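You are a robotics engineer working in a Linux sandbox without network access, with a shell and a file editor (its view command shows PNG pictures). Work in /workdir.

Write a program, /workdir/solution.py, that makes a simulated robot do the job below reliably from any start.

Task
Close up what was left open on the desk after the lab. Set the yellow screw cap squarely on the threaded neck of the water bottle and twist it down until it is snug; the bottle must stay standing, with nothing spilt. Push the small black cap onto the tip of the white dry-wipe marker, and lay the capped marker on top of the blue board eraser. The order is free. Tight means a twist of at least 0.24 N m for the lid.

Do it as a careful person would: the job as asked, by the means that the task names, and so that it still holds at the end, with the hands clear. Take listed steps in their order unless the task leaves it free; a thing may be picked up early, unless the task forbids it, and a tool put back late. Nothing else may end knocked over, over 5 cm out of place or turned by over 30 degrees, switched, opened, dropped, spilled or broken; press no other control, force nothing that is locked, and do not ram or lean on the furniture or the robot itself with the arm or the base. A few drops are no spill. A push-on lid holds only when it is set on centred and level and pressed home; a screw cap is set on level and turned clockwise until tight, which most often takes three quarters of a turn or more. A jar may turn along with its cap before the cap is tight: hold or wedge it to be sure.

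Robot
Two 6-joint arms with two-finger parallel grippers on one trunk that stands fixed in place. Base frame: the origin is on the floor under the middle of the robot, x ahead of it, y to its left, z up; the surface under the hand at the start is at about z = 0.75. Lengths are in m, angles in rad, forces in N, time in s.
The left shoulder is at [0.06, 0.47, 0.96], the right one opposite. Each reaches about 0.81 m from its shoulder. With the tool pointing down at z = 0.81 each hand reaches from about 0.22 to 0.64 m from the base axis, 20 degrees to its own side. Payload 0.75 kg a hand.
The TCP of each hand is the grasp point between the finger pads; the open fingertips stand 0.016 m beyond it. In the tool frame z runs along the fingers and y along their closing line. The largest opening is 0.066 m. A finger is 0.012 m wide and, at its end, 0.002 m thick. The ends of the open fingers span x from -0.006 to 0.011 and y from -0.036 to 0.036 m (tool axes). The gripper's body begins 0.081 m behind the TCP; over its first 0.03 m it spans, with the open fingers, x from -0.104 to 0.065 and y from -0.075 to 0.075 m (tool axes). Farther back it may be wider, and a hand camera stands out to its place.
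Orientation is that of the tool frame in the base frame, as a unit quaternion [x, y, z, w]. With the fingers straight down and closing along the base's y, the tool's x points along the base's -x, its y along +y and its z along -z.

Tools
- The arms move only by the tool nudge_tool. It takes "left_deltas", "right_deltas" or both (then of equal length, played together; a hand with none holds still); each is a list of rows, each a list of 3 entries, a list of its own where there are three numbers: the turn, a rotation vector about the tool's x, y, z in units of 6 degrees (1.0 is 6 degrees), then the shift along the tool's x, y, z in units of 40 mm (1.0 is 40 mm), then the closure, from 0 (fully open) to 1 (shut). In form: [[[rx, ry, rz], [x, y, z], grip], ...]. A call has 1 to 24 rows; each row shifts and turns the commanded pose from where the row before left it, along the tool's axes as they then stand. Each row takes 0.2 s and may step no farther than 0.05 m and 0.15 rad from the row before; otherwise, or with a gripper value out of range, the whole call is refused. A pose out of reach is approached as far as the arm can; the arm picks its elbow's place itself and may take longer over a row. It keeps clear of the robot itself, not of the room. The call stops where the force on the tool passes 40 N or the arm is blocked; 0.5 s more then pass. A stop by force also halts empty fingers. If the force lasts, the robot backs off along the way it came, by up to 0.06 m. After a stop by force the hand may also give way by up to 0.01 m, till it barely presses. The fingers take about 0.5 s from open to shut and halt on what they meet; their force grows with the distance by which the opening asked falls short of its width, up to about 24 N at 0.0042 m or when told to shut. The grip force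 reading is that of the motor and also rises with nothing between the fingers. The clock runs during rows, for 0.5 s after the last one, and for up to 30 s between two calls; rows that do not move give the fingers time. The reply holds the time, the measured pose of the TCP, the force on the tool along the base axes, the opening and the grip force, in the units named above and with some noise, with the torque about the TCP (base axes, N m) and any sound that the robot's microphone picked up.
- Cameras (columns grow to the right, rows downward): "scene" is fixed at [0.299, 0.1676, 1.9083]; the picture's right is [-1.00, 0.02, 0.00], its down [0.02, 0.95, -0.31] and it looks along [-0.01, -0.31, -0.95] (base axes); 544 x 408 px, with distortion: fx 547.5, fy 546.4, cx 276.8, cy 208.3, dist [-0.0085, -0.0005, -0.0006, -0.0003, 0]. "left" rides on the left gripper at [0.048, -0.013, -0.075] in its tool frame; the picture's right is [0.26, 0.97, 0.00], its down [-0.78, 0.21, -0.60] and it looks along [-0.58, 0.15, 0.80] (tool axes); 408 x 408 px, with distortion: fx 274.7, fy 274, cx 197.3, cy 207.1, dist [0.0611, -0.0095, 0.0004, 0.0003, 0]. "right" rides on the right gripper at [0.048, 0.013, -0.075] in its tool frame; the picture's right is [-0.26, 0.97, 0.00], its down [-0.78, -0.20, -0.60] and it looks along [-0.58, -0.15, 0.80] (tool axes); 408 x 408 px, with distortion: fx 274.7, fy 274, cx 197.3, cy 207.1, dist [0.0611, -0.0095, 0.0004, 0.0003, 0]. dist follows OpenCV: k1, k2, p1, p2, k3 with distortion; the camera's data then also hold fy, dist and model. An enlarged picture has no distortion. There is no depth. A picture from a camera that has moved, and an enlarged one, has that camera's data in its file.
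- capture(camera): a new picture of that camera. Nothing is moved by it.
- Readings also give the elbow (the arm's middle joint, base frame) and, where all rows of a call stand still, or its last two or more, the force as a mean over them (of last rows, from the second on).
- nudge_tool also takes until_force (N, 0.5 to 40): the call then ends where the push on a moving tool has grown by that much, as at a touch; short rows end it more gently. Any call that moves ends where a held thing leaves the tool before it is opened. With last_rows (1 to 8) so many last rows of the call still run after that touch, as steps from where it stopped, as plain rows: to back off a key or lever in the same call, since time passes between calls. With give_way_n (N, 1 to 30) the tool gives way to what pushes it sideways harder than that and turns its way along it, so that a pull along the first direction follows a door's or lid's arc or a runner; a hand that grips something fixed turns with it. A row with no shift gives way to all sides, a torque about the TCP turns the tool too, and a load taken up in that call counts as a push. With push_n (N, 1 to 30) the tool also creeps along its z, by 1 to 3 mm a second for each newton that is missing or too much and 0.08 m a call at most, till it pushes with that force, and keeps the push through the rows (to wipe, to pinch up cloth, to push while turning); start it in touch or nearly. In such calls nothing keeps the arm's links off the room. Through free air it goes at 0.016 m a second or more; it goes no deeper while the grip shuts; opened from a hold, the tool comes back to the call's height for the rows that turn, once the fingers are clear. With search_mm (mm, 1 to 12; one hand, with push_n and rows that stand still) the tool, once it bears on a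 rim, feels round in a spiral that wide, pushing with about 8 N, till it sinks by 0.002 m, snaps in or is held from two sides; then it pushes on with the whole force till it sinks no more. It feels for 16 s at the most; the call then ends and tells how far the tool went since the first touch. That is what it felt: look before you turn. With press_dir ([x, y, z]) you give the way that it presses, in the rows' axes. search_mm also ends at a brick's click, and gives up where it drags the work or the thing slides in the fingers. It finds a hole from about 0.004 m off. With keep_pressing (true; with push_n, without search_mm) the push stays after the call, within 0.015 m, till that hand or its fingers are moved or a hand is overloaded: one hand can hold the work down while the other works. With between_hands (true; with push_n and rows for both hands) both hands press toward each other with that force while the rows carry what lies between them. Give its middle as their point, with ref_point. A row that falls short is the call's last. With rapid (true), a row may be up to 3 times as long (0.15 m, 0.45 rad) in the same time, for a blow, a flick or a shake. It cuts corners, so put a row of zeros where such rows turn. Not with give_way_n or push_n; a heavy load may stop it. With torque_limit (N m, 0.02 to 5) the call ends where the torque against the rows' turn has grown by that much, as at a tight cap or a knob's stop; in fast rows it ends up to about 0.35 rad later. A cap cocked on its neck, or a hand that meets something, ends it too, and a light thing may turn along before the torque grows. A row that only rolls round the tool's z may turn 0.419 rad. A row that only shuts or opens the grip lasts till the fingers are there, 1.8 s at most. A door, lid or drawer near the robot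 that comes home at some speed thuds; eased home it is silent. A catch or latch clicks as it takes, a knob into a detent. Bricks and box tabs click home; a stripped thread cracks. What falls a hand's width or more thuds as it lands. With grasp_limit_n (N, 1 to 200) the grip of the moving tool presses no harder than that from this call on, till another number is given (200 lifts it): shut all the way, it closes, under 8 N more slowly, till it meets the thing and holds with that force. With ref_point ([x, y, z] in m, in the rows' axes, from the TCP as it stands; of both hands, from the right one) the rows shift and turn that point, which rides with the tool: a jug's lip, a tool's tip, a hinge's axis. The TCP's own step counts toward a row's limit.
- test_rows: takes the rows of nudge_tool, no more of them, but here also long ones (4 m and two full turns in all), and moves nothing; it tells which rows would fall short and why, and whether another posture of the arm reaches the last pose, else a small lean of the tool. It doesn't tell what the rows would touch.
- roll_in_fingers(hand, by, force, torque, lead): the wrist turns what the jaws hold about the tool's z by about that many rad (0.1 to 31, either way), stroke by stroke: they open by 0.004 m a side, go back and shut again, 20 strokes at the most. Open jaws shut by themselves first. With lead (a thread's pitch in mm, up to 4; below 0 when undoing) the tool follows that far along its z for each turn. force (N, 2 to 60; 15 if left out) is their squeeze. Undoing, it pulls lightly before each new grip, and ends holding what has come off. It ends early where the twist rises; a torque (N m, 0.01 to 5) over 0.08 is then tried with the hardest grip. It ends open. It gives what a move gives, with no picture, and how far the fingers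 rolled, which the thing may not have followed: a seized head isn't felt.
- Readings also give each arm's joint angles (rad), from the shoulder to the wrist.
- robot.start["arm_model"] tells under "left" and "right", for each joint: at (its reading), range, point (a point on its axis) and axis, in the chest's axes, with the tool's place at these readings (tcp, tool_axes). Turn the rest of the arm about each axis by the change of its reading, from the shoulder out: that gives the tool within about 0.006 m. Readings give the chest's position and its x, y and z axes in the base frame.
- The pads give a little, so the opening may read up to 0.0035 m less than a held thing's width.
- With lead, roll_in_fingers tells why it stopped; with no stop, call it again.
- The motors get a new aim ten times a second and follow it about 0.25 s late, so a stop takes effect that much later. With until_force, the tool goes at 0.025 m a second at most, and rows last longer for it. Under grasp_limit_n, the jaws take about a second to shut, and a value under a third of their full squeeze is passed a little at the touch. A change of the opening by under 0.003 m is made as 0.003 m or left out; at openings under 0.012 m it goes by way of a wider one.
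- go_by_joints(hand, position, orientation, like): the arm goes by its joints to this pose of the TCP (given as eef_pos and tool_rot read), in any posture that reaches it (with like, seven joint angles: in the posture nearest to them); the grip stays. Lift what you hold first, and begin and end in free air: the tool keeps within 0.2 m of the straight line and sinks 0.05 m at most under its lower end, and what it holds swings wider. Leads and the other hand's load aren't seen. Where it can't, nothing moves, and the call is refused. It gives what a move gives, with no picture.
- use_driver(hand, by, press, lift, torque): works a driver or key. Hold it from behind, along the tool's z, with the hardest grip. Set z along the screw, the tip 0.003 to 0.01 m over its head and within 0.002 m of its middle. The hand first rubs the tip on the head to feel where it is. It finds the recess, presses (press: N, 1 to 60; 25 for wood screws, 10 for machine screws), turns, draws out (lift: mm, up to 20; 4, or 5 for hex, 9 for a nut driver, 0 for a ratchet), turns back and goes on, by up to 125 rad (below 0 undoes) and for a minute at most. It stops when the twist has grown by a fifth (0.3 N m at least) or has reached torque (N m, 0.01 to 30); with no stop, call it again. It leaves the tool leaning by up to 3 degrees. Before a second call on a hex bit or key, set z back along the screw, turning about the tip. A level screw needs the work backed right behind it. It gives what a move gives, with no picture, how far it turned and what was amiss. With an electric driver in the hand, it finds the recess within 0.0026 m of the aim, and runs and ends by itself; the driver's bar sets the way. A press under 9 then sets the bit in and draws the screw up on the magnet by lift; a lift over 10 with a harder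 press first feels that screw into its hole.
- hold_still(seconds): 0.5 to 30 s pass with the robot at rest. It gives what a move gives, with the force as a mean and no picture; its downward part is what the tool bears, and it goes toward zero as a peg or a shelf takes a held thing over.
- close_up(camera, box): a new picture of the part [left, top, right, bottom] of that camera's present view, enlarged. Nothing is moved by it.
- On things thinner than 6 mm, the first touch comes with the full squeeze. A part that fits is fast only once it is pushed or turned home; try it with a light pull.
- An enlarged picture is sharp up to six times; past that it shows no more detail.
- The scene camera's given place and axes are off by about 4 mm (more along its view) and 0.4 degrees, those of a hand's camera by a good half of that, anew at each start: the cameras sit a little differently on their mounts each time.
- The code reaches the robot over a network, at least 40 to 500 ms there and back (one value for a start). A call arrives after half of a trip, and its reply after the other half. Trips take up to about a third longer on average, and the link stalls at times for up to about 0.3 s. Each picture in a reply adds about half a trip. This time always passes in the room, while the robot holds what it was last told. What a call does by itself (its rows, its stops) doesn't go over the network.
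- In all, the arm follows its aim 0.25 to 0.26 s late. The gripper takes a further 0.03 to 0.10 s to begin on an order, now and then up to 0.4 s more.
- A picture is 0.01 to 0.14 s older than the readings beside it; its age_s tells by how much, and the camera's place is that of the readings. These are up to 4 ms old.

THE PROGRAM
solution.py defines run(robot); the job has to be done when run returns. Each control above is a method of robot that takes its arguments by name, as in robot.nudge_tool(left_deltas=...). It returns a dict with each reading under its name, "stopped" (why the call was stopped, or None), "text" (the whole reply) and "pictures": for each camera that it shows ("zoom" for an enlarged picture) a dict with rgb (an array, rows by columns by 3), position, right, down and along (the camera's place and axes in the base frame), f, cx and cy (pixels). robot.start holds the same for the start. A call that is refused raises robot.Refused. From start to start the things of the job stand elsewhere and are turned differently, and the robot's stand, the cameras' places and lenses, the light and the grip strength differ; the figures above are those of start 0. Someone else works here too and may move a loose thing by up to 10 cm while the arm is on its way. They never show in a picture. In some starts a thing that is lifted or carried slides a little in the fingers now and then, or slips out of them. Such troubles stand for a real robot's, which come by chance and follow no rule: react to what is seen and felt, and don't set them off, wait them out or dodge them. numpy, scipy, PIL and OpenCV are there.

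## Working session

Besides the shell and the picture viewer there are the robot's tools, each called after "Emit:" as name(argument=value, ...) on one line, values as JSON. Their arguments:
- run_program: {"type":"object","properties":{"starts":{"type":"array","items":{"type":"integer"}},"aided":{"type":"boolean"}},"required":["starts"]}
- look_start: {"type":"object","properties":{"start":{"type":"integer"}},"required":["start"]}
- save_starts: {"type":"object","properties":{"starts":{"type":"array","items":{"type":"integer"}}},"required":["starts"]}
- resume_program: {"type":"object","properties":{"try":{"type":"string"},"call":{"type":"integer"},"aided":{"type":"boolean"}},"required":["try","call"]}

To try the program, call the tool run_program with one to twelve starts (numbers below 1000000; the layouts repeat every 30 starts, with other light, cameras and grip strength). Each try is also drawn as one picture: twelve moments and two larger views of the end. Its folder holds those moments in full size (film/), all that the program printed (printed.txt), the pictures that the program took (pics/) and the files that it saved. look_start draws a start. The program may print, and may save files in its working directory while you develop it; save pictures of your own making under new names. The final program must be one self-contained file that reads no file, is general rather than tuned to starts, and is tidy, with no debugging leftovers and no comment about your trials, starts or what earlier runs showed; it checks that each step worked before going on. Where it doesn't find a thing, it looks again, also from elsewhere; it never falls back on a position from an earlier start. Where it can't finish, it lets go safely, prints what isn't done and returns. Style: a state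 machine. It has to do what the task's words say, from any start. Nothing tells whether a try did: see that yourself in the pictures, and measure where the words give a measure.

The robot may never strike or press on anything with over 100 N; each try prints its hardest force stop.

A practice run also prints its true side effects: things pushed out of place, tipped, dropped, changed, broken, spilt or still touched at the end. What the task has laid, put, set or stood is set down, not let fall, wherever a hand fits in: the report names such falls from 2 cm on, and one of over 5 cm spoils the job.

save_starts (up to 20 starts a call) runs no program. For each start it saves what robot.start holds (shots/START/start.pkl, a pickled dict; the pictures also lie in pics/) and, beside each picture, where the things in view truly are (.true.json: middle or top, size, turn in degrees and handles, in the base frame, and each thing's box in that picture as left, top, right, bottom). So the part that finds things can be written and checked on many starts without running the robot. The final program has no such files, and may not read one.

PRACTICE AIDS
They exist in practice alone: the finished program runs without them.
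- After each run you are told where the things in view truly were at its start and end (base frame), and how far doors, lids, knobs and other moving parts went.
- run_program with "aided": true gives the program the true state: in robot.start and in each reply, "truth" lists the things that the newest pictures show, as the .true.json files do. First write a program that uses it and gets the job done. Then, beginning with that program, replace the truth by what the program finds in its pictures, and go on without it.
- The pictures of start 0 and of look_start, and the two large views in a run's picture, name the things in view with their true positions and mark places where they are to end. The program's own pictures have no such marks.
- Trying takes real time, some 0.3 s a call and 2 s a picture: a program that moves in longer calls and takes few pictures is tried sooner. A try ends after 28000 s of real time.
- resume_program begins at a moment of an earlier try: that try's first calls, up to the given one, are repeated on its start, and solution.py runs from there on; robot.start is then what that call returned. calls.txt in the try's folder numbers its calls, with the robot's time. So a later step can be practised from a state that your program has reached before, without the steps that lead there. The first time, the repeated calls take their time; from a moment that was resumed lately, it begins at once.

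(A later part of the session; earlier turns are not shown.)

Emit:
run_program(starts=[511,513,516,518,520,524,527,531,534,535,537,539])

```text
start 511: the program ran to its end; ended at 410 s after 317 calls; force stops 0; side effects: none; picture: runs/046_start511/film.png
truly, at the start (base frame, m): dry-wipe marker middle [0.541, -0.073, 0.758], turned -45.0 degrees; board eraser middle [0.41, -0.243, 0.764], turned 61.0 degrees; water bottle middle [0.307, -0.205, 0.856], turned -25.0 degrees; microphone mute key middle [0.264, -0.54, 0.925], slid to -0.0 (shut 0.0, open 0.002); microphone head middle [0.264, -0.54, 0.87], turned to -0.0 degrees (shut 0.0, open 35.0); desk microphone middle [0.264, -0.54, 0.8], turned -45.0 degrees; monitor screen middle [0.565, -0.657, 1.033], turned to -0.0 degrees (shut 0.0, open 15.0); kit leaflet middle [0.386, -0.443, 0.751], its own corners [[0.296, -0.453, 0.75], [0.366, -0.531, 0.751], [0.476, -0.432, 0.75], [0.406, -0.354, 0.75]], 100% lying open; lid middle [0.24, -0.311, 0.756], turned -45.0 degrees; microphone cord middle [0.398, -0.617, 0.781]; phone home key middle [0.503, -0.433, 0.761], slid to -0.0 (shut 0.0, open 0.002); white bottle cap middle [0.301, -0.654, 0.76], turned -45.0 degrees; blue car rear right wheel middle [0.185, -0.628, 0.756], turned to 2.1 degrees (shut 0.0, open 360.0); pen middle [0.534, -0.489, 0.765], turned -42.0 degrees; blue toy car middle [0.172, -0.649, 0.762], turned -146.0 degrees; paper scrap middle [0.38, -0.663, 0.751], its own corners [[0.349, -0.644, 0.751], [0.374, -0.698, 0.751], [0.41, -0.681, 0.751], [0.385, -0.627, 0.75]], 100% lying open
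truly, at the end (base frame, m): dry-wipe marker middle [0.418, -0.235, 0.787], turned -28.0 degrees; board eraser middle [0.41, -0.243, 0.764], turned 61.0 degrees; water bottle middle [0.309, -0.207, 0.856], turned -21.0 degrees; lid middle [0.309, -0.207, 0.96], turned 40.0 degrees; microphone mute key middle [0.264, -0.54, 0.925], slid to -0.0 (shut 0.0, open 0.002); microphone head middle [0.264, -0.54, 0.87], turned to -0.0 degrees (shut 0.0, open 35.0); marker cap middle [0.446, -0.187, 0.787], turned -29.0 degrees; kit leaflet middle [0.386, -0.443, 0.751], its own corners [[0.296, -0.453, 0.75], [0.366, -0.531, 0.751], [0.476, -0.432, 0.75], [0.406, -0.354, 0.75]], 100% lying open; desk microphone middle [0.264, -0.54, 0.8], turned -45.0 degrees; phone home key middle [0.503, -0.433, 0.761], slid to -0.0 (shut 0.0, open 0.002)
truly, parts that move: microphone mute key slides from 0 (shut) to 2 (open) mm: -0 at the start, -0 to -0 on the way, -0 at the end; microphone head turns from 0 (shut) to 35 (open) degrees: -0 at the start, -0 to -0 on the way, -0 at the end; monitor screen turns from 0 (shut) to 15 (open) degrees: -0 at the start, -0 to -0 on the way, -0 at the end; phone home key slides from 0 (shut) to 2 (open) mm: -0 at the start, -0 to -0 on the way, -0 at the end; blue car rear right wheel turns from 0 (shut) to 360 (open) degrees: 2.1 at the start, 2.1 to 2.1 on the way, 2.1 at the end; top left desk drawer slides from 0 (shut) to 400 (open) mm: 0 at the start, 0 to 0 on the way, 0 at the end; middle left desk drawer slides from 0 (shut) to 400 (open) mm: 0 at the start, 0 to 0 on the way, 0 at the end

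start 513: the program ran to its end; ended at 1128 s after 840 calls; force stops 0; side effects: none; picture: runs/046_start513/film.png
truly, at the start (base frame, m): dry-wipe marker middle [0.541, -0.073, 0.758], turned -45.0 degrees; board eraser middle [0.385, -0.257, 0.764], turned 37.0 degrees; water bottle middle [0.289, -0.38, 0.856], turned -81.0 degrees; microphone head middle [0.264, -0.54, 0.87], turned to -0.0 degrees (shut 0.0, open 35.0); lid middle [0.24, -0.311, 0.756], turned -45.0 degrees; kit leaflet middle [0.386, -0.443, 0.751], its own corners [[0.296, -0.453, 0.75], [0.366, -0.531, 0.751], [0.476, -0.432, 0.75], [0.406, -0.354, 0.75]], 100% lying open; desk microphone middle [0.264, -0.54, 0.8], turned -45.0 degrees; marker cap middle [0.383, -0.128, 0.767], turned -45.0 degrees; phone home key middle [0.503, -0.433, 0.761], slid to -0.0 (shut 0.0, open 0.002); monitor screen middle [0.565, -0.657, 1.033], turned to -0.0 degrees (shut 0.0, open 15.0); microphone cord middle [0.398, -0.617, 0.781]; pen middle [0.534, -0.489, 0.765], turned -42.0 degrees
truly, at the end (base frame, m): dry-wipe marker middle [0.393, -0.252, 0.787], turned -53.0 degrees; board eraser middle [0.384, -0.258, 0.764], turned 37.0 degrees; water bottle middle [0.287, -0.378, 0.856], turned -119.0 degrees; lid middle [0.287, -0.378, 0.96], turned 58.0 degrees; microphone mute key middle [0.264, -0.54, 0.925], slid to -0.0 (shut 0.0, open 0.002); microphone head middle [0.264, -0.54, 0.87], turned to -0.0 degrees (shut 0.0, open 35.0); marker cap middle [0.438, -0.22, 0.787], turned -53.0 degrees; kit leaflet middle [0.386, -0.443, 0.751], its own corners [[0.296, -0.453, 0.75], [0.366, -0.531, 0.751], [0.476, -0.432, 0.75], [0.406, -0.354, 0.75]], 100% lying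 open; desk microphone middle [0.264, -0.54, 0.8], turned -45.0 degrees; phone home key middle [0.503, -0.433, 0.761], slid to -0.0 (shut 0.0, open 0.002); monitor screen middle [0.565, -0.657, 1.033], turned to -0.0 degrees (shut 0.0, open 15.0)
truly, parts that move: microphone head turns from 0 (shut) to 35 (open) degrees: -0 at the start, -0 to -0 on the way, -0 at the end; phone home key slides from 0 (shut) to 2 (open) mm: -0 at the start, -0 to -0 on the way, -0 at the end; monitor screen turns from 0 (shut) to 15 (open) degrees: -0 at the start, -0 to -0 on the way, -0 at the end; top left desk drawer slides from 0 (shut) to 400 (open) mm: 0 at the start, 0 to 0 on the way, 0 at the end; blue car rear right wheel turns from 0 (shut) to 360 (open) degrees: 2.1 at the start, 2.1 to 2.1 on the way, 2.1 at the end; middle left desk drawer slides from 0 (shut) to 400 (open) mm: 0 at the start, 0 to 0 on the way, 0 at the end; microphone mute key slides from 0 (shut) to 2 (open) mm: -0 at the start, -0 to -0 on the way, -0 at the end
shift_bottle: the bottle slides in the fingers
shift_bottle: the bottle slides in the fingers
shift_bottle: the bottle slides in the fingers
shift_bottle: the bottle slides in the fingers

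start 516: the program ran to its end; ended at 681 s after 455 calls; force stops 0; side effects: none; picture: runs/046_start516/film.png
truly, at the start (base frame, m): dry-wipe marker middle [0.541, -0.073, 0.758], turned -45.0 degrees; board eraser middle [0.462, -0.256, 0.764], turned -30.0 degrees; water bottle middle [0.366, -0.3, 0.856], turned -138.0 degrees; microphone mute key middle [0.264, -0.539, 0.925], slid to -0.0 (shut 0.0, open 0.002); microphone head middle [0.264, -0.539, 0.87], turned to -0.0 degrees (shut 0.0, open 35.0); monitor screen middle [0.565, -0.657, 1.033], turned to -0.0 degrees (shut 0.0, open 15.0); lid middle [0.241, -0.311, 0.756], turned -45.0 degrees; desk microphone middle [0.264, -0.539, 0.8], turned -45.0 degrees; kit leaflet middle [0.386, -0.442, 0.751], its own corners [[0.296, -0.453, 0.75], [0.366, -0.531, 0.751], [0.476, -0.432, 0.75], [0.406, -0.354, 0.75]], 100% lying open
truly, at the end (base frame, m): dry-wipe marker middle [0.466, -0.261, 0.787], turned -119.0 degrees; board eraser middle [0.462, -0.256, 0.764], turned -30.0 degrees; water bottle middle [0.367, -0.3, 0.856], turned -138.0 degrees; lid middle [0.367, -0.3, 0.96], turned 79.0 degrees; microphone mute key middle [0.264, -0.539, 0.925], slid to -0.0 (shut 0.0, open 0.002); microphone head middle [0.264, -0.539, 0.87], turned to -0.0 degrees (shut 0.0, open 35.0); kit leaflet middle [0.386, -0.442, 0.751], its own corners [[0.296, -0.453, 0.75], [0.366, -0.531, 0.751], [0.476, -0.432, 0.75], [0.406, -0.354, 0.75]], 100% lying open; desk microphone middle [0.264, -0.539, 0.8], turned -45.0 degrees; marker cap middle [0.515, -0.287, 0.787], turned 60.0 degrees; phone home key middle [0.504, -0.433, 0.761], slid to -0.0 (shut 0.0, open 0.002)
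truly, parts that move: microphone mute key slides from 0 (shut) to 2 (open) mm: -0 at the start, -0 to -0 on the way, -0 at the end; microphone head turns from 0 (shut) to 35 (open) degrees: -0 at the start, -0 to -0 on the way, -0 at the end; monitor screen turns from 0 (shut) to 15 (open) degrees: -0 at the start, -0 to -0 on the way, -0 at the end; phone home key slides from 0 (shut) to 2 (open) mm: -0 at the start, -0 to -0 on the way, -0 at the end; top left desk drawer slides from 0 (shut) to 400 (open) mm: 0 at the start, 0 to 0 on the way, 0 at the end; blue car rear right wheel turns from 0 (shut) to 360 (open) degrees: 2.1 at the start, 2.1 to 2.1 on the way, 2.1 at the end; middle left desk drawer slides from 0 (shut) to 400 (open) mm: 0 at the start, 0 to 0 on the way, 0 at the end

start 518: the program ran to its end; ended at 598 s after 485 calls; force stops 0; side effects: none; picture: runs/046_start518/film.png
truly, at the start (base frame, m): dry-wipe marker middle [0.541, -0.073, 0.758], turned -45.0 degrees; board eraser middle [0.458, -0.197, 0.764], turned -58.0 degrees; water bottle middle [0.301, -0.365, 0.856], turned 139.0 degrees; microphone mute key middle [0.264, -0.539, 0.925], slid to -0.0 (shut 0.0, open 0.002); microphone head middle [0.264, -0.539, 0.87], turned to -0.0 degrees (shut 0.0, open 35.0); lid middle [0.241, -0.311, 0.756], turned -45.0 degrees
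truly, at the end (base frame, m): dry-wipe marker middle [0.452, -0.188, 0.788], turned 25.0 degrees; board eraser middle [0.457, -0.197, 0.764], turned -58.0 degrees; water bottle middle [0.307, -0.367, 0.856], turned 143.0 degrees; lid middle [0.307, -0.367, 0.96], turned 78.0 degrees; microphone mute key middle [0.264, -0.539, 0.925], slid to -0.0 (shut 0.0, open 0.002); microphone head middle [0.264, -0.539, 0.87], turned to -0.0 degrees (shut 0.0, open 35.0); kit leaflet middle [0.386, -0.442, 0.751], its own corners [[0.296, -0.453, 0.75], [0.366, -0.531, 0.751], [0.476, -0.432, 0.75], [0.406, -0.354, 0.75]], 100% lying open; desk microphone middle [0.264, -0.539, 0.8], turned -45.0 degrees; marker cap middle [0.422, -0.141, 0.789], turned 123.0 degrees; phone home key middle [0.504, -0.433, 0.761], slid to -0.0 (shut 0.0, open 0.002); monitor screen middle [0.565, -0.657, 1.033], turned to -0.0 degrees (shut 0.0, open 15.0)
truly, parts that move: microphone mute key slides from 0 (shut) to 2 (open) mm: -0 at the start, -0 to -0 on the way, -0 at the end; microphone head turns from 0 (shut) to 35 (open) degrees: -0 at the start, -0 to -0 on the way, -0 at the end; monitor screen turns from 0 (shut) to 15 (open) degrees: -0 at the start, -0 to -0 on the way, -0 at the end; phone home key slides from 0 (shut) to 2 (open) mm: -0 at the start, -0 to -0 on the way, -0 at the end; top left desk drawer slides from 0 (shut) to 400 (open) mm: 0 at the start, 0 to 0 on the way, 0 at the end; blue car rear right wheel turns from 0 (shut) to 360 (open) degrees: 2.1 at the start, 2.1 to 2.1 on the way, 2.1 at the end; middle left desk drawer slides from 0 (shut) to 400 (open) mm: 0 at the start, 0 to 0 on the way, 0 at the end

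start 520: the program ran to its end; ended at 695 s after 527 calls; force stops 0; side effects: none; picture: runs/046_start520/film.png
truly, at the start (base frame, m): dry-wipe marker middle [0.541, -0.073, 0.758], turned -45.0 degrees; board eraser middle [0.257, -0.19, 0.764], turned 152.0 degrees; water bottle middle [0.459, -0.273, 0.856], turned -173.0 degrees; microphone mute key middle [0.264, -0.539, 0.925], slid to -0.0 (shut 0.0, open 0.002); microphone head middle [0.264, -0.539, 0.87], turned to -0.0 degrees (shut 0.0, open 35.0); monitor screen middle [0.565, -0.657, 1.033], turned to -0.0 degrees (shut 0.0, open 15.0); kit leaflet middle [0.386, -0.442, 0.751], its own corners [[0.296, -0.453, 0.75], [0.366, -0.531, 0.751], [0.476, -0.432, 0.75], [0.406, -0.354, 0.75]], 100% lying open; desk microphone middle [0.264, -0.539, 0.8], turned -45.0 degrees; microphone cord middle [0.398, -0.617, 0.781]; phone home key middle [0.504, -0.433, 0.761], slid to -0.0 (shut 0.0, open 0.002); lid middle [0.241, -0.311, 0.756], turned -45.0 degrees; pen middle [0.534, -0.488, 0.765], turned -42.0 degrees
truly, at the end (base frame, m): dry-wipe marker middle [0.28, -0.245, 0.787], turned -122.0 degrees; board eraser middle [0.274, -0.238, 0.764], turned 148.0 degrees; water bottle middle [0.458, -0.276, 0.856], turned -172.0 degrees; lid middle [0.458, -0.276, 0.96], turned 67.0 degrees; microphone mute key middle [0.264, -0.539, 0.925], slid to -0.0 (shut 0.0, open 0.002); microphone head middle [0.264, -0.539, 0.87], turned to -0.0 degrees (shut 0.0, open 35.0); marker cap middle [0.326, -0.275, 0.787], turned -122.0 degrees; kit leaflet middle [0.386, -0.442, 0.751], its own corners [[0.296, -0.453, 0.75], [0.366, -0.531, 0.751], [0.476, -0.432, 0.75], [0.406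, -0.354, 0.75]], 100% lying open; desk microphone middle [0.264, -0.539, 0.8], turned -45.0 degrees; phone home key middle [0.504, -0.433, 0.761], slid to -0.0 (shut 0.0, open 0.002); monitor screen middle [0.565, -0.657, 1.033], turned to -0.0 degrees (shut 0.0, open 15.0)
truly, parts that move: microphone mute key slides from 0 (shut) to 2 (open) mm: -0 at the start, -0 to -0 on the way, -0 at the end; microphone head turns from 0 (shut) to 35 (open) degrees: -0 at the start, -0 to -0 on the way, -0 at the end; monitor screen turns from 0 (shut) to 15 (open) degrees: -0 at the start, -0 to -0 on the way, -0 at the end; phone home key slides from 0 (shut) to 2 (open) mm: -0 at the start, -0 to -0 on the way, -0 at the end; top right desk drawer slides from 0 (shut) to 400 (open) mm: 0 at the start, 0 to 0 on the way, 0 at the end; top left desk drawer slides from 0 (shut) to 400 (open) mm: 0 at the start, 0 to 0 on the way, 0 at the end; blue car rear right wheel turns from 0 (shut) to 360 (open) degrees: 2.1 at the start, 2.1 to 2.1 on the way, 2.1 at the end; middle left desk drawer slides from 0 (shut) to 400 (open) mm: 0 at the start, 0 to 0 on the way, 0 at the end
lay_down: the eraser has been moved

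start 524: the program ran to its end; ended at 504 s after 464 calls; force stops 0; side effects: none; picture: runs/046_start524/film.png
truly, at the start (base frame, m): dry-wipe marker middle [0.541, -0.073, 0.758], turned -45.0 degrees; board eraser middle [0.267, -0.196, 0.764], turned 3.0 degrees; water bottle middle [0.458, -0.33, 0.856], turned -97.0 degrees; microphone head middle [0.264, -0.54, 0.87], turned to -0.0 degrees (shut 0.0, open 35.0); monitor screen middle [0.565, -0.657, 1.033], turned to -0.0 degrees (shut 0.0, open 15.0); kit leaflet middle [0.386, -0.443, 0.751], its own corners [[0.296, -0.453, 0.75], [0.366, -0.531, 0.751], [0.476, -0.432, 0.75], [0.406, -0.354, 0.75]], 100% lying open; phone home key middle [0.503, -0.433, 0.761], slid to -0.0 (shut 0.0, open 0.002); lid middle [0.24, -0.311, 0.756], turned -45.0 degrees; desk microphone middle [0.264, -0.54, 0.8], turned -45.0 degrees; pen middle [0.534, -0.489, 0.765], turned -42.0 degrees; microphone cord middle [0.398, -0.617, 0.781]; mobile phone middle [0.55, -0.479, 0.755], turned -45.0 degrees
truly, at the end (base frame, m): dry-wipe marker middle [0.277, -0.195, 0.787], turned -87.0 degrees; board eraser middle [0.267, -0.196, 0.764], turned 3.0 degrees; water bottle middle [0.456, -0.33, 0.856], turned -97.0 degrees; lid middle [0.456, -0.33, 0.96], turned 84.0 degrees; microphone mute key middle [0.264, -0.54, 0.925], slid to -0.0 (shut 0.0, open 0.002); microphone head middle [0.264, -0.54, 0.87], turned to -0.0 degrees (shut 0.0, open 35.0); marker cap middle [0.333, -0.193, 0.787], turned -86.0 degrees; kit leaflet middle [0.386, -0.443, 0.751], its own corners [[0.296, -0.453, 0.75], [0.366, -0.531, 0.751], [0.476, -0.432, 0.75], [0.406, -0.354, 0.75]], 100% lying open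; desk microphone middle [0.264, -0.54, 0.8], turned -45.0 degrees; phone home key middle [0.503, -0.433, 0.761], slid to -0.0 (shut 0.0, open 0.002); monitor screen middle [0.565, -0.657, 1.033], turned to -0.0 degrees (shut 0.0, open 15.0)
truly, parts that move: microphone head turns from 0 (shut) to 35 (open) degrees: -0 at the start, -0 to -0 on the way, -0 at the end; monitor screen turns from 0 (shut) to 15 (open) degrees: -0 at the start, -0 to -0 on the way, -0 at the end; phone home key slides from 0 (shut) to 2 (open) mm: -0 at the start, -0 to -0 on the way, -0 at the end; top left desk drawer slides from 0 (shut) to 400 (open) mm: 0 at the start, 0 to 0 on the way, 0 at the end; blue car rear right wheel turns from 0 (shut) to 360 (open) degrees: 2.1 at the start, 2.1 to 2.1 on the way, 2.1 at the end; middle left desk drawer slides from 0 (shut) to 400 (open) mm: 0 at the start, 0 to 0 on the way, 0 at the end; microphone mute key slides from 0 (shut) to 2 (open) mm: -0 at the start, -0 to -0 on the way, -0 at the end

start 527: the program ran to its end; ended at 482 s after 480 calls; force stops 0; side effects: none; picture: runs/046_start527/film.png
truly, at the start (base frame, m): dry-wipe marker middle [0.541, -0.073, 0.758], turned -45.0 degrees; board eraser middle [0.263, -0.172, 0.764], turned 141.0 degrees; water bottle middle [0.299, -0.385, 0.856], turned -3.0 degrees; microphone mute key middle [0.264, -0.539, 0.925], slid to -0.0 (shut 0.0, open 0.002); microphone head middle [0.264, -0.539, 0.87], turned to -0.0 degrees (shut 0.0, open 35.0); lid middle [0.241, -0.311, 0.756], turned -45.0 degrees; desk microphone middle [0.264, -0.539, 0.8], turned -45.0 degrees; kit leaflet middle [0.386, -0.442, 0.751], its own corners [[0.296, -0.453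, 0.75], [0.366, -0.531, 0.751], [0.476, -0.432, 0.75], [0.406, -0.354, 0.75]], 100% lying open; monitor screen middle [0.565, -0.657, 1.033], turned to -0.0 degrees (shut 0.0, open 15.0); microphone cord middle [0.398, -0.617, 0.781]; phone home key middle [0.504, -0.433, 0.761], slid to -0.0 (shut 0.0, open 0.002); blue car rear right wheel middle [0.185, -0.628, 0.756], turned to 2.1 degrees (shut 0.0, open 360.0); white bottle cap middle [0.301, -0.654, 0.76], turned -45.0 degrees
truly, at the end (base frame, m): dry-wipe marker middle [0.272, -0.179, 0.787], turned 51.0 degrees; board eraser middle [0.263, -0.172, 0.764], turned 141.0 degrees; water bottle middle [0.297, -0.385, 0.856], turned -7.0 degrees; lid middle [0.297, -0.385, 0.96], turned 63.0 degrees; microphone mute key middle [0.264, -0.539, 0.925], slid to -0.0 (shut 0.0, open 0.002); microphone head middle [0.264, -0.539, 0.87], turned to -0.0 degrees (shut 0.0, open 35.0); marker cap middle [0.314, -0.215, 0.787], turned -129.0 degrees; kit leaflet middle [0.386, -0.442, 0.751], its own corners [[0.296, -0.453, 0.75], [0.366, -0.531, 0.751], [0.476, -0.432, 0.75], [0.406, -0.354, 0.75]], 100% lying open; desk microphone middle [0.264, -0.539, 0.8], turned -45.0 degrees; phone home key middle [0.504, -0.433, 0.761], slid to -0.0 (shut 0.0, open 0.002)
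truly, parts that move: microphone mute key slides from 0 (shut) to 2 (open) mm: -0 at the start, -0 to -0 on the way, -0 at the end; microphone head turns from 0 (shut) to 35 (open) degrees: -0 at the start, -0 to -0 on the way, -0 at the end; monitor screen turns from 0 (shut) to 15 (open) degrees: -0 at the start, -0 to -0 on the way, -0 at the end; phone home key slides from 0 (shut) to 2 (open) mm: -0 at the start, -0 to -0 on the way, -0 at the end; blue car rear right wheel turns from 0 (shut) to 360 (open) degrees: 2.1 at the start, 2.1 to 2.1 on the way, 2.1 at the end; top left desk drawer slides from 0 (shut) to 400 (open) mm: 0 at the start, 0 to 0 on the way, 0 at the end; middle left desk drawer slides from 0 (shut) to 400 (open) mm: 0 at the start, 0 to 0 on the way, 0 at the end

start 531: the program ran to its end; ended at 528 s after 477 calls; force stops 0; side effects: none; picture: runs/046_start531/film.png
truly, at the start (base frame, m): dry-wipe marker middle [0.541, -0.073, 0.758], turned -45.0 degrees; board eraser middle [0.223, -0.2, 0.764], turned 89.0 degrees; water bottle middle [0.426, -0.293, 0.856], turned 1.0 degrees; monitor screen middle [0.565, -0.657, 1.033], turned to -0.0 degrees (shut 0.0, open 15.0); kit leaflet middle [0.386, -0.443, 0.751], its own corners [[0.296, -0.453, 0.75], [0.366, -0.531, 0.751], [0.476, -0.432, 0.75], [0.406, -0.354, 0.75]], 100% lying open; phone home key middle [0.503, -0.433, 0.761], slid to -0.0 (shut 0.0, open 0.002); desk microphone middle [0.264, -0.54, 0.8], turned -45.0 degrees; pen middle [0.534, -0.489, 0.765], turned -42.0 degrees; microphone cord middle [0.398, -0.617, 0.781]; lid middle [0.24, -0.311, 0.756], turned -45.0 degrees; mobile phone middle [0.55, -0.479, 0.755], turned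 -45.0 degrees; white bottle cap middle [0.301, -0.654, 0.76], turned -45.0 degrees; sticky note middle [0.728, -0.459, 0.866], turned -45.0 degrees; paper scrap middle [0.38, -0.663, 0.751], its own corners [[0.349, -0.644, 0.751], [0.374, -0.698, 0.751], [0.41, -0.681, 0.751], [0.385, -0.627, 0.75]], 100% lying open; white bead middle [0.622, -0.43, 0.753], turned 115.0 degrees; sticky note leaf middle [0.718, -0.45, 0.839], its own corners [[0.729, -0.409, 0.817], [0.678, -0.46, 0.817], [0.702, -0.484, 0.866], [0.753, -0.433, 0.866]], 61% lying open
truly, at the end (base frame, m): dry-wipe marker middle [0.288, -0.198, 0.787], turned 8.0 degrees; board eraser middle [0.292, -0.208, 0.764], turned 97.0 degrees; water bottle middle [0.424, -0.294, 0.856], turned 1.0 degrees; lid middle [0.424, -0.294, 0.96], turned 78.0 degrees; microphone mute key middle [0.264, -0.54, 0.925], slid to -0.0 (shut 0.0, open 0.002); microphone head middle [0.264, -0.54, 0.87], turned to -0.0 degrees (shut 0.0, open 35.0); marker cap middle [0.282, -0.143, 0.787], turned 8.0 degrees; kit leaflet middle [0.386, -0.443, 0.751], its own corners [[0.296, -0.453, 0.75], [0.366, -0.531, 0.751], [0.476, -0.432, 0.75], [0.406, -0.354, 0.75]], 100% lying open; desk microphone middle [0.264, -0.54, 0.8], turned -45.0 degrees; phone home key middle [0.503, -0.433, 0.761], slid to -0.0 (shut 0.0, open 0.002); monitor screen middle [0.565, -0.657, 1.033], turned to -0.0 degrees (shut 0.0, open 15.0)
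truly, parts that move: monitor screen turns from 0 (shut) to 15 (open) degrees: -0 at the start, -0 to -0 on the way, -0 at the end; phone home key slides from 0 (shut) to 2 (open) mm: -0 at the start, -0 to -0 on the way, -0 at the end; microphone head turns from 0 (shut) to 35 (open) degrees: -0 at the start, -0 to -0 on the way, -0 at the end; microphone mute key slides from 0 (shut) to 2 (open) mm: -0 at the start, -0 to -0 on the way, -0 at the end; top left desk drawer slides from 0 (shut) to 400 (open) mm: 0 at the start, 0 to 0 on the way, 0 at the end; blue car rear right wheel turns from 0 (shut) to 360 (open) degrees: 2.1 at the start, 2.1 to 2.1 on the way, 2.1 at the end; middle left desk drawer slides from 0 (shut) to 400 (open) mm: 0 at the start, 0 to 0 on the way, 0 at the end
lay_down: the eraser has been moved

start 534: the program ran to its end; ended at 498 s after 450 calls; force stops 0; side effects: none; picture: runs/046_start534/film.png
truly, at the start (base frame, m): dry-wipe marker middle [0.541, -0.073, 0.758], turned -45.0 degrees; board eraser middle [0.264, -0.164, 0.764], turned -88.0 degrees; water bottle middle [0.454, -0.294, 0.856], turned -53.0 degrees; microphone head middle [0.264, -0.54, 0.87], turned to -0.0 degrees (shut 0.0, open 35.0); lid middle [0.24, -0.311, 0.756], turned -45.0 degrees; kit leaflet middle [0.386, -0.443, 0.751], its own corners [[0.296, -0.453, 0.75], [0.366, -0.531, 0.751], [0.476, -0.432, 0.75], [0.406, -0.354, 0.75]], 100% lying open; desk microphone middle [0.264, -0.54, 0.8], turned -45.0 degrees; marker cap middle [0.383, -0.128, 0.767], turned -45.0 degrees; phone home key middle [0.503, -0.433, 0.761], slid to -0.0 (shut 0.0, open 0.002); monitor screen middle [0.565, -0.657, 1.033], turned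 to -0.0 degrees (shut 0.0, open 15.0); pen middle [0.534, -0.489, 0.765], turned -42.0 degrees; microphone cord middle [0.398, -0.617, 0.781]
truly, at the end (base frame, m): dry-wipe marker middle [0.265, -0.153, 0.787], turned 2.0 degrees; board eraser middle [0.264, -0.164, 0.764], turned -88.0 degrees; water bottle middle [0.454, -0.294, 0.856], turned -48.0 degrees; lid middle [0.454, -0.294, 0.96], turned 63.0 degrees; microphone mute key middle [0.264, -0.54, 0.925], slid to -0.0 (shut 0.0, open 0.002); microphone head middle [0.264, -0.54, 0.87], turned to -0.0 degrees (shut 0.0, open 35.0); marker cap middle [0.265, -0.098, 0.787], turned 2.0 degrees; kit leaflet middle [0.386, -0.443, 0.751], its own corners [[0.296, -0.453, 0.75], [0.366, -0.531, 0.751], [0.476, -0.432, 0.75], [0.406, -0.354, 0.75]], 100% lying open; desk microphone middle [0.264, -0.54, 0.8], turned -45.0 degrees; phone home key middle [0.503, -0.433, 0.761], slid to -0.0 (shut 0.0, open 0.002)
truly, parts that move: microphone head turns from 0 (shut) to 35 (open) degrees: -0 at the start, -0 to -0 on the way, -0 at the end; phone home key slides from 0 (shut) to 2 (open) mm: -0 at the start, -0 to -0 on the way, -0 at the end; monitor screen turns from 0 (shut) to 15 (open) degrees: -0 at the start, -0 to -0 on the way, -0 at the end; microphone mute key slides from 0 (shut) to 2 (open) mm: -0 at the start, -0 to -0 on the way, -0 at the end; top left desk drawer slides from 0 (shut) to 400 (open) mm: 0 at the start, 0 to 0 on the way, 0 at the end; blue car rear right wheel turns from 0 (shut) to 360 (open) degrees: 2.1 at the start, 2.1 to 2.1 on the way, 2.1 at the end; middle left desk drawer slides from 0 (shut) to 400 (open) mm: 0 at the start, 0 to 0 on the way, 0 at the end; top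 right desk drawer slides from 0 (shut) to 400 (open) mm: 0 at the start, 0 to 0 on the way, 0 at the end

start 535: the program ran to its end; ended at 759 s after 541 calls; force stops 0; side effects: none; picture: runs/046_start535/film.png
truly, at the start (base frame, m): dry-wipe marker middle [0.541, -0.073, 0.758], turned -45.0 degrees; board eraser middle [0.272, -0.187, 0.764], turned 99.0 degrees; water bottle middle [0.3, -0.362, 0.856], turned 168.0 degrees; microphone mute key middle [0.264, -0.539, 0.925], slid to -0.0 (shut 0.0, open 0.002); microphone head middle [0.264, -0.539, 0.87], turned to -0.0 degrees (shut 0.0, open 35.0); monitor screen middle [0.565, -0.657, 1.033], turned to -0.0 degrees (shut 0.0, open 15.0); kit leaflet middle [0.386, -0.442, 0.751], its own corners [[0.296, -0.453, 0.75], [0.366, -0.531, 0.751], [0.476, -0.432, 0.75], [0.406, -0.354, 0.75]], 100% lying open; desk microphone middle [0.264, -0.539, 0.8], turned -45.0 degrees; lid middle [0.241, -0.311, 0.756], turned -45.0 degrees; phone home key middle [0.504, -0.433, 0.761], slid to -0.0 (shut 0.0, open 0.002); microphone cord middle [0.398, -0.617, 0.781]; pen middle [0.534, -0.488, 0.765], turned -42.0 degrees; mobile phone middle [0.55, -0.479, 0.755], turned -45.0 degrees; white bottle cap middle [0.301, -0.654, 0.76], turned -45.0 degrees
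truly, at the end (base frame, m): dry-wipe marker middle [0.311, -0.18, 0.787], turned 10.0 degrees; board eraser middle [0.312, -0.186, 0.764], turned 100.0 degrees; water bottle middle [0.301, -0.366, 0.856], turned 167.0 degrees; lid middle [0.301, -0.366, 0.96], turned 65.0 degrees; microphone mute key middle [0.264, -0.539, 0.925], slid to -0.0 (shut 0.0, open 0.002); microphone head middle [0.264, -0.539, 0.87], turned to -0.0 degrees (shut 0.0, open 35.0); marker cap middle [0.301, -0.125, 0.788], turned -170.0 degrees; kit leaflet middle [0.386, -0.442, 0.751], its own corners [[0.296, -0.453, 0.75], [0.366, -0.531, 0.751], [0.476, -0.432, 0.75], [0.406, -0.354, 0.75]], 100% lying open; desk microphone middle [0.264, -0.539, 0.8], turned -45.0 degrees; phone home key middle [0.504, -0.433, 0.761], slid to -0.0 (shut 0.0, open 0.002); monitor screen middle [0.565, -0.657, 1.033], turned to -0.0 degrees (shut 0.0, open 15.0)
truly, parts that move: microphone mute key slides from 0 (shut) to 2 (open) mm: -0 at the start, -0 to -0 on the way, -0 at the end; microphone head turns from 0 (shut) to 35 (open) degrees: -0 at the start, -0 to -0 on the way, -0 at the end; monitor screen turns from 0 (shut) to 15 (open) degrees: -0 at the start, -0 to -0 on the way, -0 at the end; phone home key slides from 0 (shut) to 2 (open) mm: -0 at the start, -0 to -0 on the way, -0 at the end; top right desk drawer slides from 0 (shut) to 400 (open) mm: 0 at the start, 0 to 0 on the way, 0 at the end; top left desk drawer slides from 0 (shut) to 400 (open) mm: 0 at the start, 0 to 0 on the way, 0 at the end; blue car rear right wheel turns from 0 (shut) to 360 (open) degrees: 2.1 at the start, 2.1 to 2.1 on the way, 2.1 at the end; middle left desk drawer slides from 0 (shut) to 400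 (open) mm: 0 at the start, 0 to 0 on the way, 0 at the end
lay_down: the eraser has been moved

start 537: the program ran to its end; ended at 552 s after 496 calls; force stops 0; side effects: none; picture: runs/046_start537/film.png
truly, at the start (base frame, m): dry-wipe marker middle [0.541, -0.073, 0.758], turned -45.0 degrees; board eraser middle [0.29, -0.136, 0.764], turned 60.0 degrees; water bottle middle [0.373, -0.215, 0.856], turned 53.0 degrees; microphone mute key middle [0.264, -0.54, 0.925], slid to -0.0 (shut 0.0, open 0.002); microphone head middle [0.264, -0.54, 0.87], turned to -0.0 degrees (shut 0.0, open 35.0); monitor screen middle [0.565, -0.657, 1.033], turned to -0.0 degrees (shut 0.0, open 15.0); kit leaflet middle [0.386, -0.443, 0.751], its own corners [[0.296, -0.453, 0.75], [0.366, -0.531, 0.751], [0.476, -0.432, 0.75], [0.406, -0.354, 0.75]], 100% lying open; phone home key middle [0.503, -0.433, 0.761], slid to -0.0 (shut 0.0, open 0.002); pen middle [0.534, -0.489, 0.765], turned -42.0 degrees; lid middle [0.24, -0.311, 0.756], turned -45.0 degrees; desk microphone middle [0.264, -0.54, 0.8], turned -45.0 degrees; microphone cord middle [0.398, -0.617, 0.781]; mobile phone middle [0.55, -0.479, 0.755], turned -45.0 degrees; sticky note middle [0.728, -0.459, 0.866], turned -45.0 degrees; white bead middle [0.622, -0.43, 0.753], turned 115.0 degrees; marker cap middle [0.383, -0.128, 0.767], turned -45.0 degrees
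truly, at the end (base frame, m): dry-wipe marker middle [0.292, -0.128, 0.787], turned -30.0 degrees; board eraser middle [0.29, -0.136, 0.764], turned 60.0 degrees; water bottle middle [0.371, -0.214, 0.856], turned 45.0 degrees; lid middle [0.371, -0.214, 0.96], turned 55.0 degrees; microphone mute key middle [0.264, -0.54, 0.925], slid to -0.0 (shut 0.0, open 0.002); microphone head middle [0.264, -0.54, 0.87], turned to -0.0 degrees (shut 0.0, open 35.0); kit leaflet middle [0.386, -0.443, 0.751], its own corners [[0.296, -0.453, 0.75], [0.366, -0.531, 0.751], [0.476, -0.432, 0.75], [0.406, -0.354, 0.75]], 100% lying open; desk microphone middle [0.264, -0.54, 0.8], turned -45.0 degrees; marker cap middle [0.32, -0.079, 0.788], turned 149.0 degrees; phone home key middle [0.503, -0.433, 0.761], slid to -0.0 (shut 0.0, open 0.002); monitor screen middle [0.565, -0.657, 1.033], turned to -0.0 degrees (shut 0.0, open 15.0)
truly, parts that move: microphone mute key slides from 0 (shut) to 2 (open) mm: -0 at the start, -0 to -0 on the way, -0 at the end; microphone head turns from 0 (shut) to 35 (open) degrees: -0 at the start, -0 to -0 on the way, -0 at the end; monitor screen turns from 0 (shut) to 15 (open) degrees: -0 at the start, -0 to -0 on the way, -0 at the end; phone home key slides from 0 (shut) to 2 (open) mm: -0 at the start, -0 to -0 on the way, -0 at the end; top left desk drawer slides from 0 (shut) to 400 (open) mm: 0 at the start, 0 to 0 on the way, 0 at the end; blue car rear right wheel turns from 0 (shut) to 360 (open) degrees: 2.1 at the start, 2.1 to 2.1 on the way, 2.1 at the end; middle left desk drawer slides from 0 (shut) to 400 (open) mm: 0 at the start, 0 to 0 on the way, 0 at the end

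start 539: the program ran to its end; ended at 517 s after 527 calls; force stops 0; side effects: none; picture: runs/046_start539/film.png
truly, at the start (base frame, m): dry-wipe marker middle [0.541, -0.073, 0.758], turned -45.0 degrees; board eraser middle [0.436, -0.244, 0.764], turned -39.0 degrees; water bottle middle [0.356, -0.315, 0.856], turned -128.0 degrees; microphone head middle [0.264, -0.54, 0.87], turned to -0.0 degrees (shut 0.0, open 35.0); lid middle [0.24, -0.311, 0.756], turned -45.0 degrees; kit leaflet middle [0.386, -0.443, 0.751], its own corners [[0.296, -0.453, 0.75], [0.366, -0.531, 0.751], [0.476, -0.432, 0.75], [0.406, -0.354, 0.75]], 100% lying open; desk microphone middle [0.264, -0.54, 0.8], turned -45.0 degrees; marker cap middle [0.383, -0.128, 0.767], turned -45.0 degrees; phone home key middle [0.503, -0.433, 0.761], slid to -0.0 (shut 0.0, open 0.002); monitor screen middle [0.565, -0.657, 1.033], turned to -0.0 degrees (shut 0.0, open 15.0); pen middle [0.534, -0.489, 0.765], turned -42.0 degrees; microphone cord middle [0.398, -0.617, 0.781]; mobile phone middle [0.55, -0.479, 0.755], turned -45.0 degrees
truly, at the end (base frame, m): dry-wipe marker middle [0.426, -0.237, 0.787], turned -128.0 degrees; board eraser middle [0.436, -0.244, 0.764], turned -39.0 degrees; water bottle middle [0.355, -0.316, 0.856], turned -135.0 degrees; lid middle [0.355, -0.316, 0.96], turned 66.0 degrees; microphone mute key middle [0.264, -0.54, 0.925], slid to -0.0 (shut 0.0, open 0.002); microphone head middle [0.264, -0.54, 0.87], turned to -0.0 degrees (shut 0.0, open 35.0); marker cap middle [0.383, -0.202, 0.787], turned 52.0 degrees; kit leaflet middle [0.386, -0.443, 0.751], its own corners [[0.296, -0.453, 0.75], [0.366, -0.531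, 0.751], [0.476, -0.432, 0.75], [0.406, -0.354, 0.75]], 100% lying open; desk microphone middle [0.264, -0.54, 0.8], turned -45.0 degrees; phone home key middle [0.503, -0.433, 0.761], slid to -0.0 (shut 0.0, open 0.002)
truly, parts that move: microphone head turns from 0 (shut) to 35 (open) degrees: -0 at the start, -0 to -0 on the way, -0 at the end; phone home key slides from 0 (shut) to 2 (open) mm: -0 at the start, -0 to -0 on the way, -0 at the end; monitor screen turns from 0 (shut) to 15 (open) degrees: -0 at the start, -0 to -0 on the way, -0 at the end; top left desk drawer slides from 0 (shut) to 400 (open) mm: 0 at the start, 0 to 0 on the way, 0 at the end; blue car rear right wheel turns from 0 (shut) to 360 (open) degrees: 2.1 at the start, 2.1 to 2.1 on the way, 2.1 at the end; middle left desk drawer slides from 0 (shut) to 400 (open) mm: 0 at the start, 0 to 0 on the way, 0 at the end; microphone mute key slides from 0 (shut) to 2 (open) mm: -0 at the start, -0 to -0 on the way, -0 at the end
```

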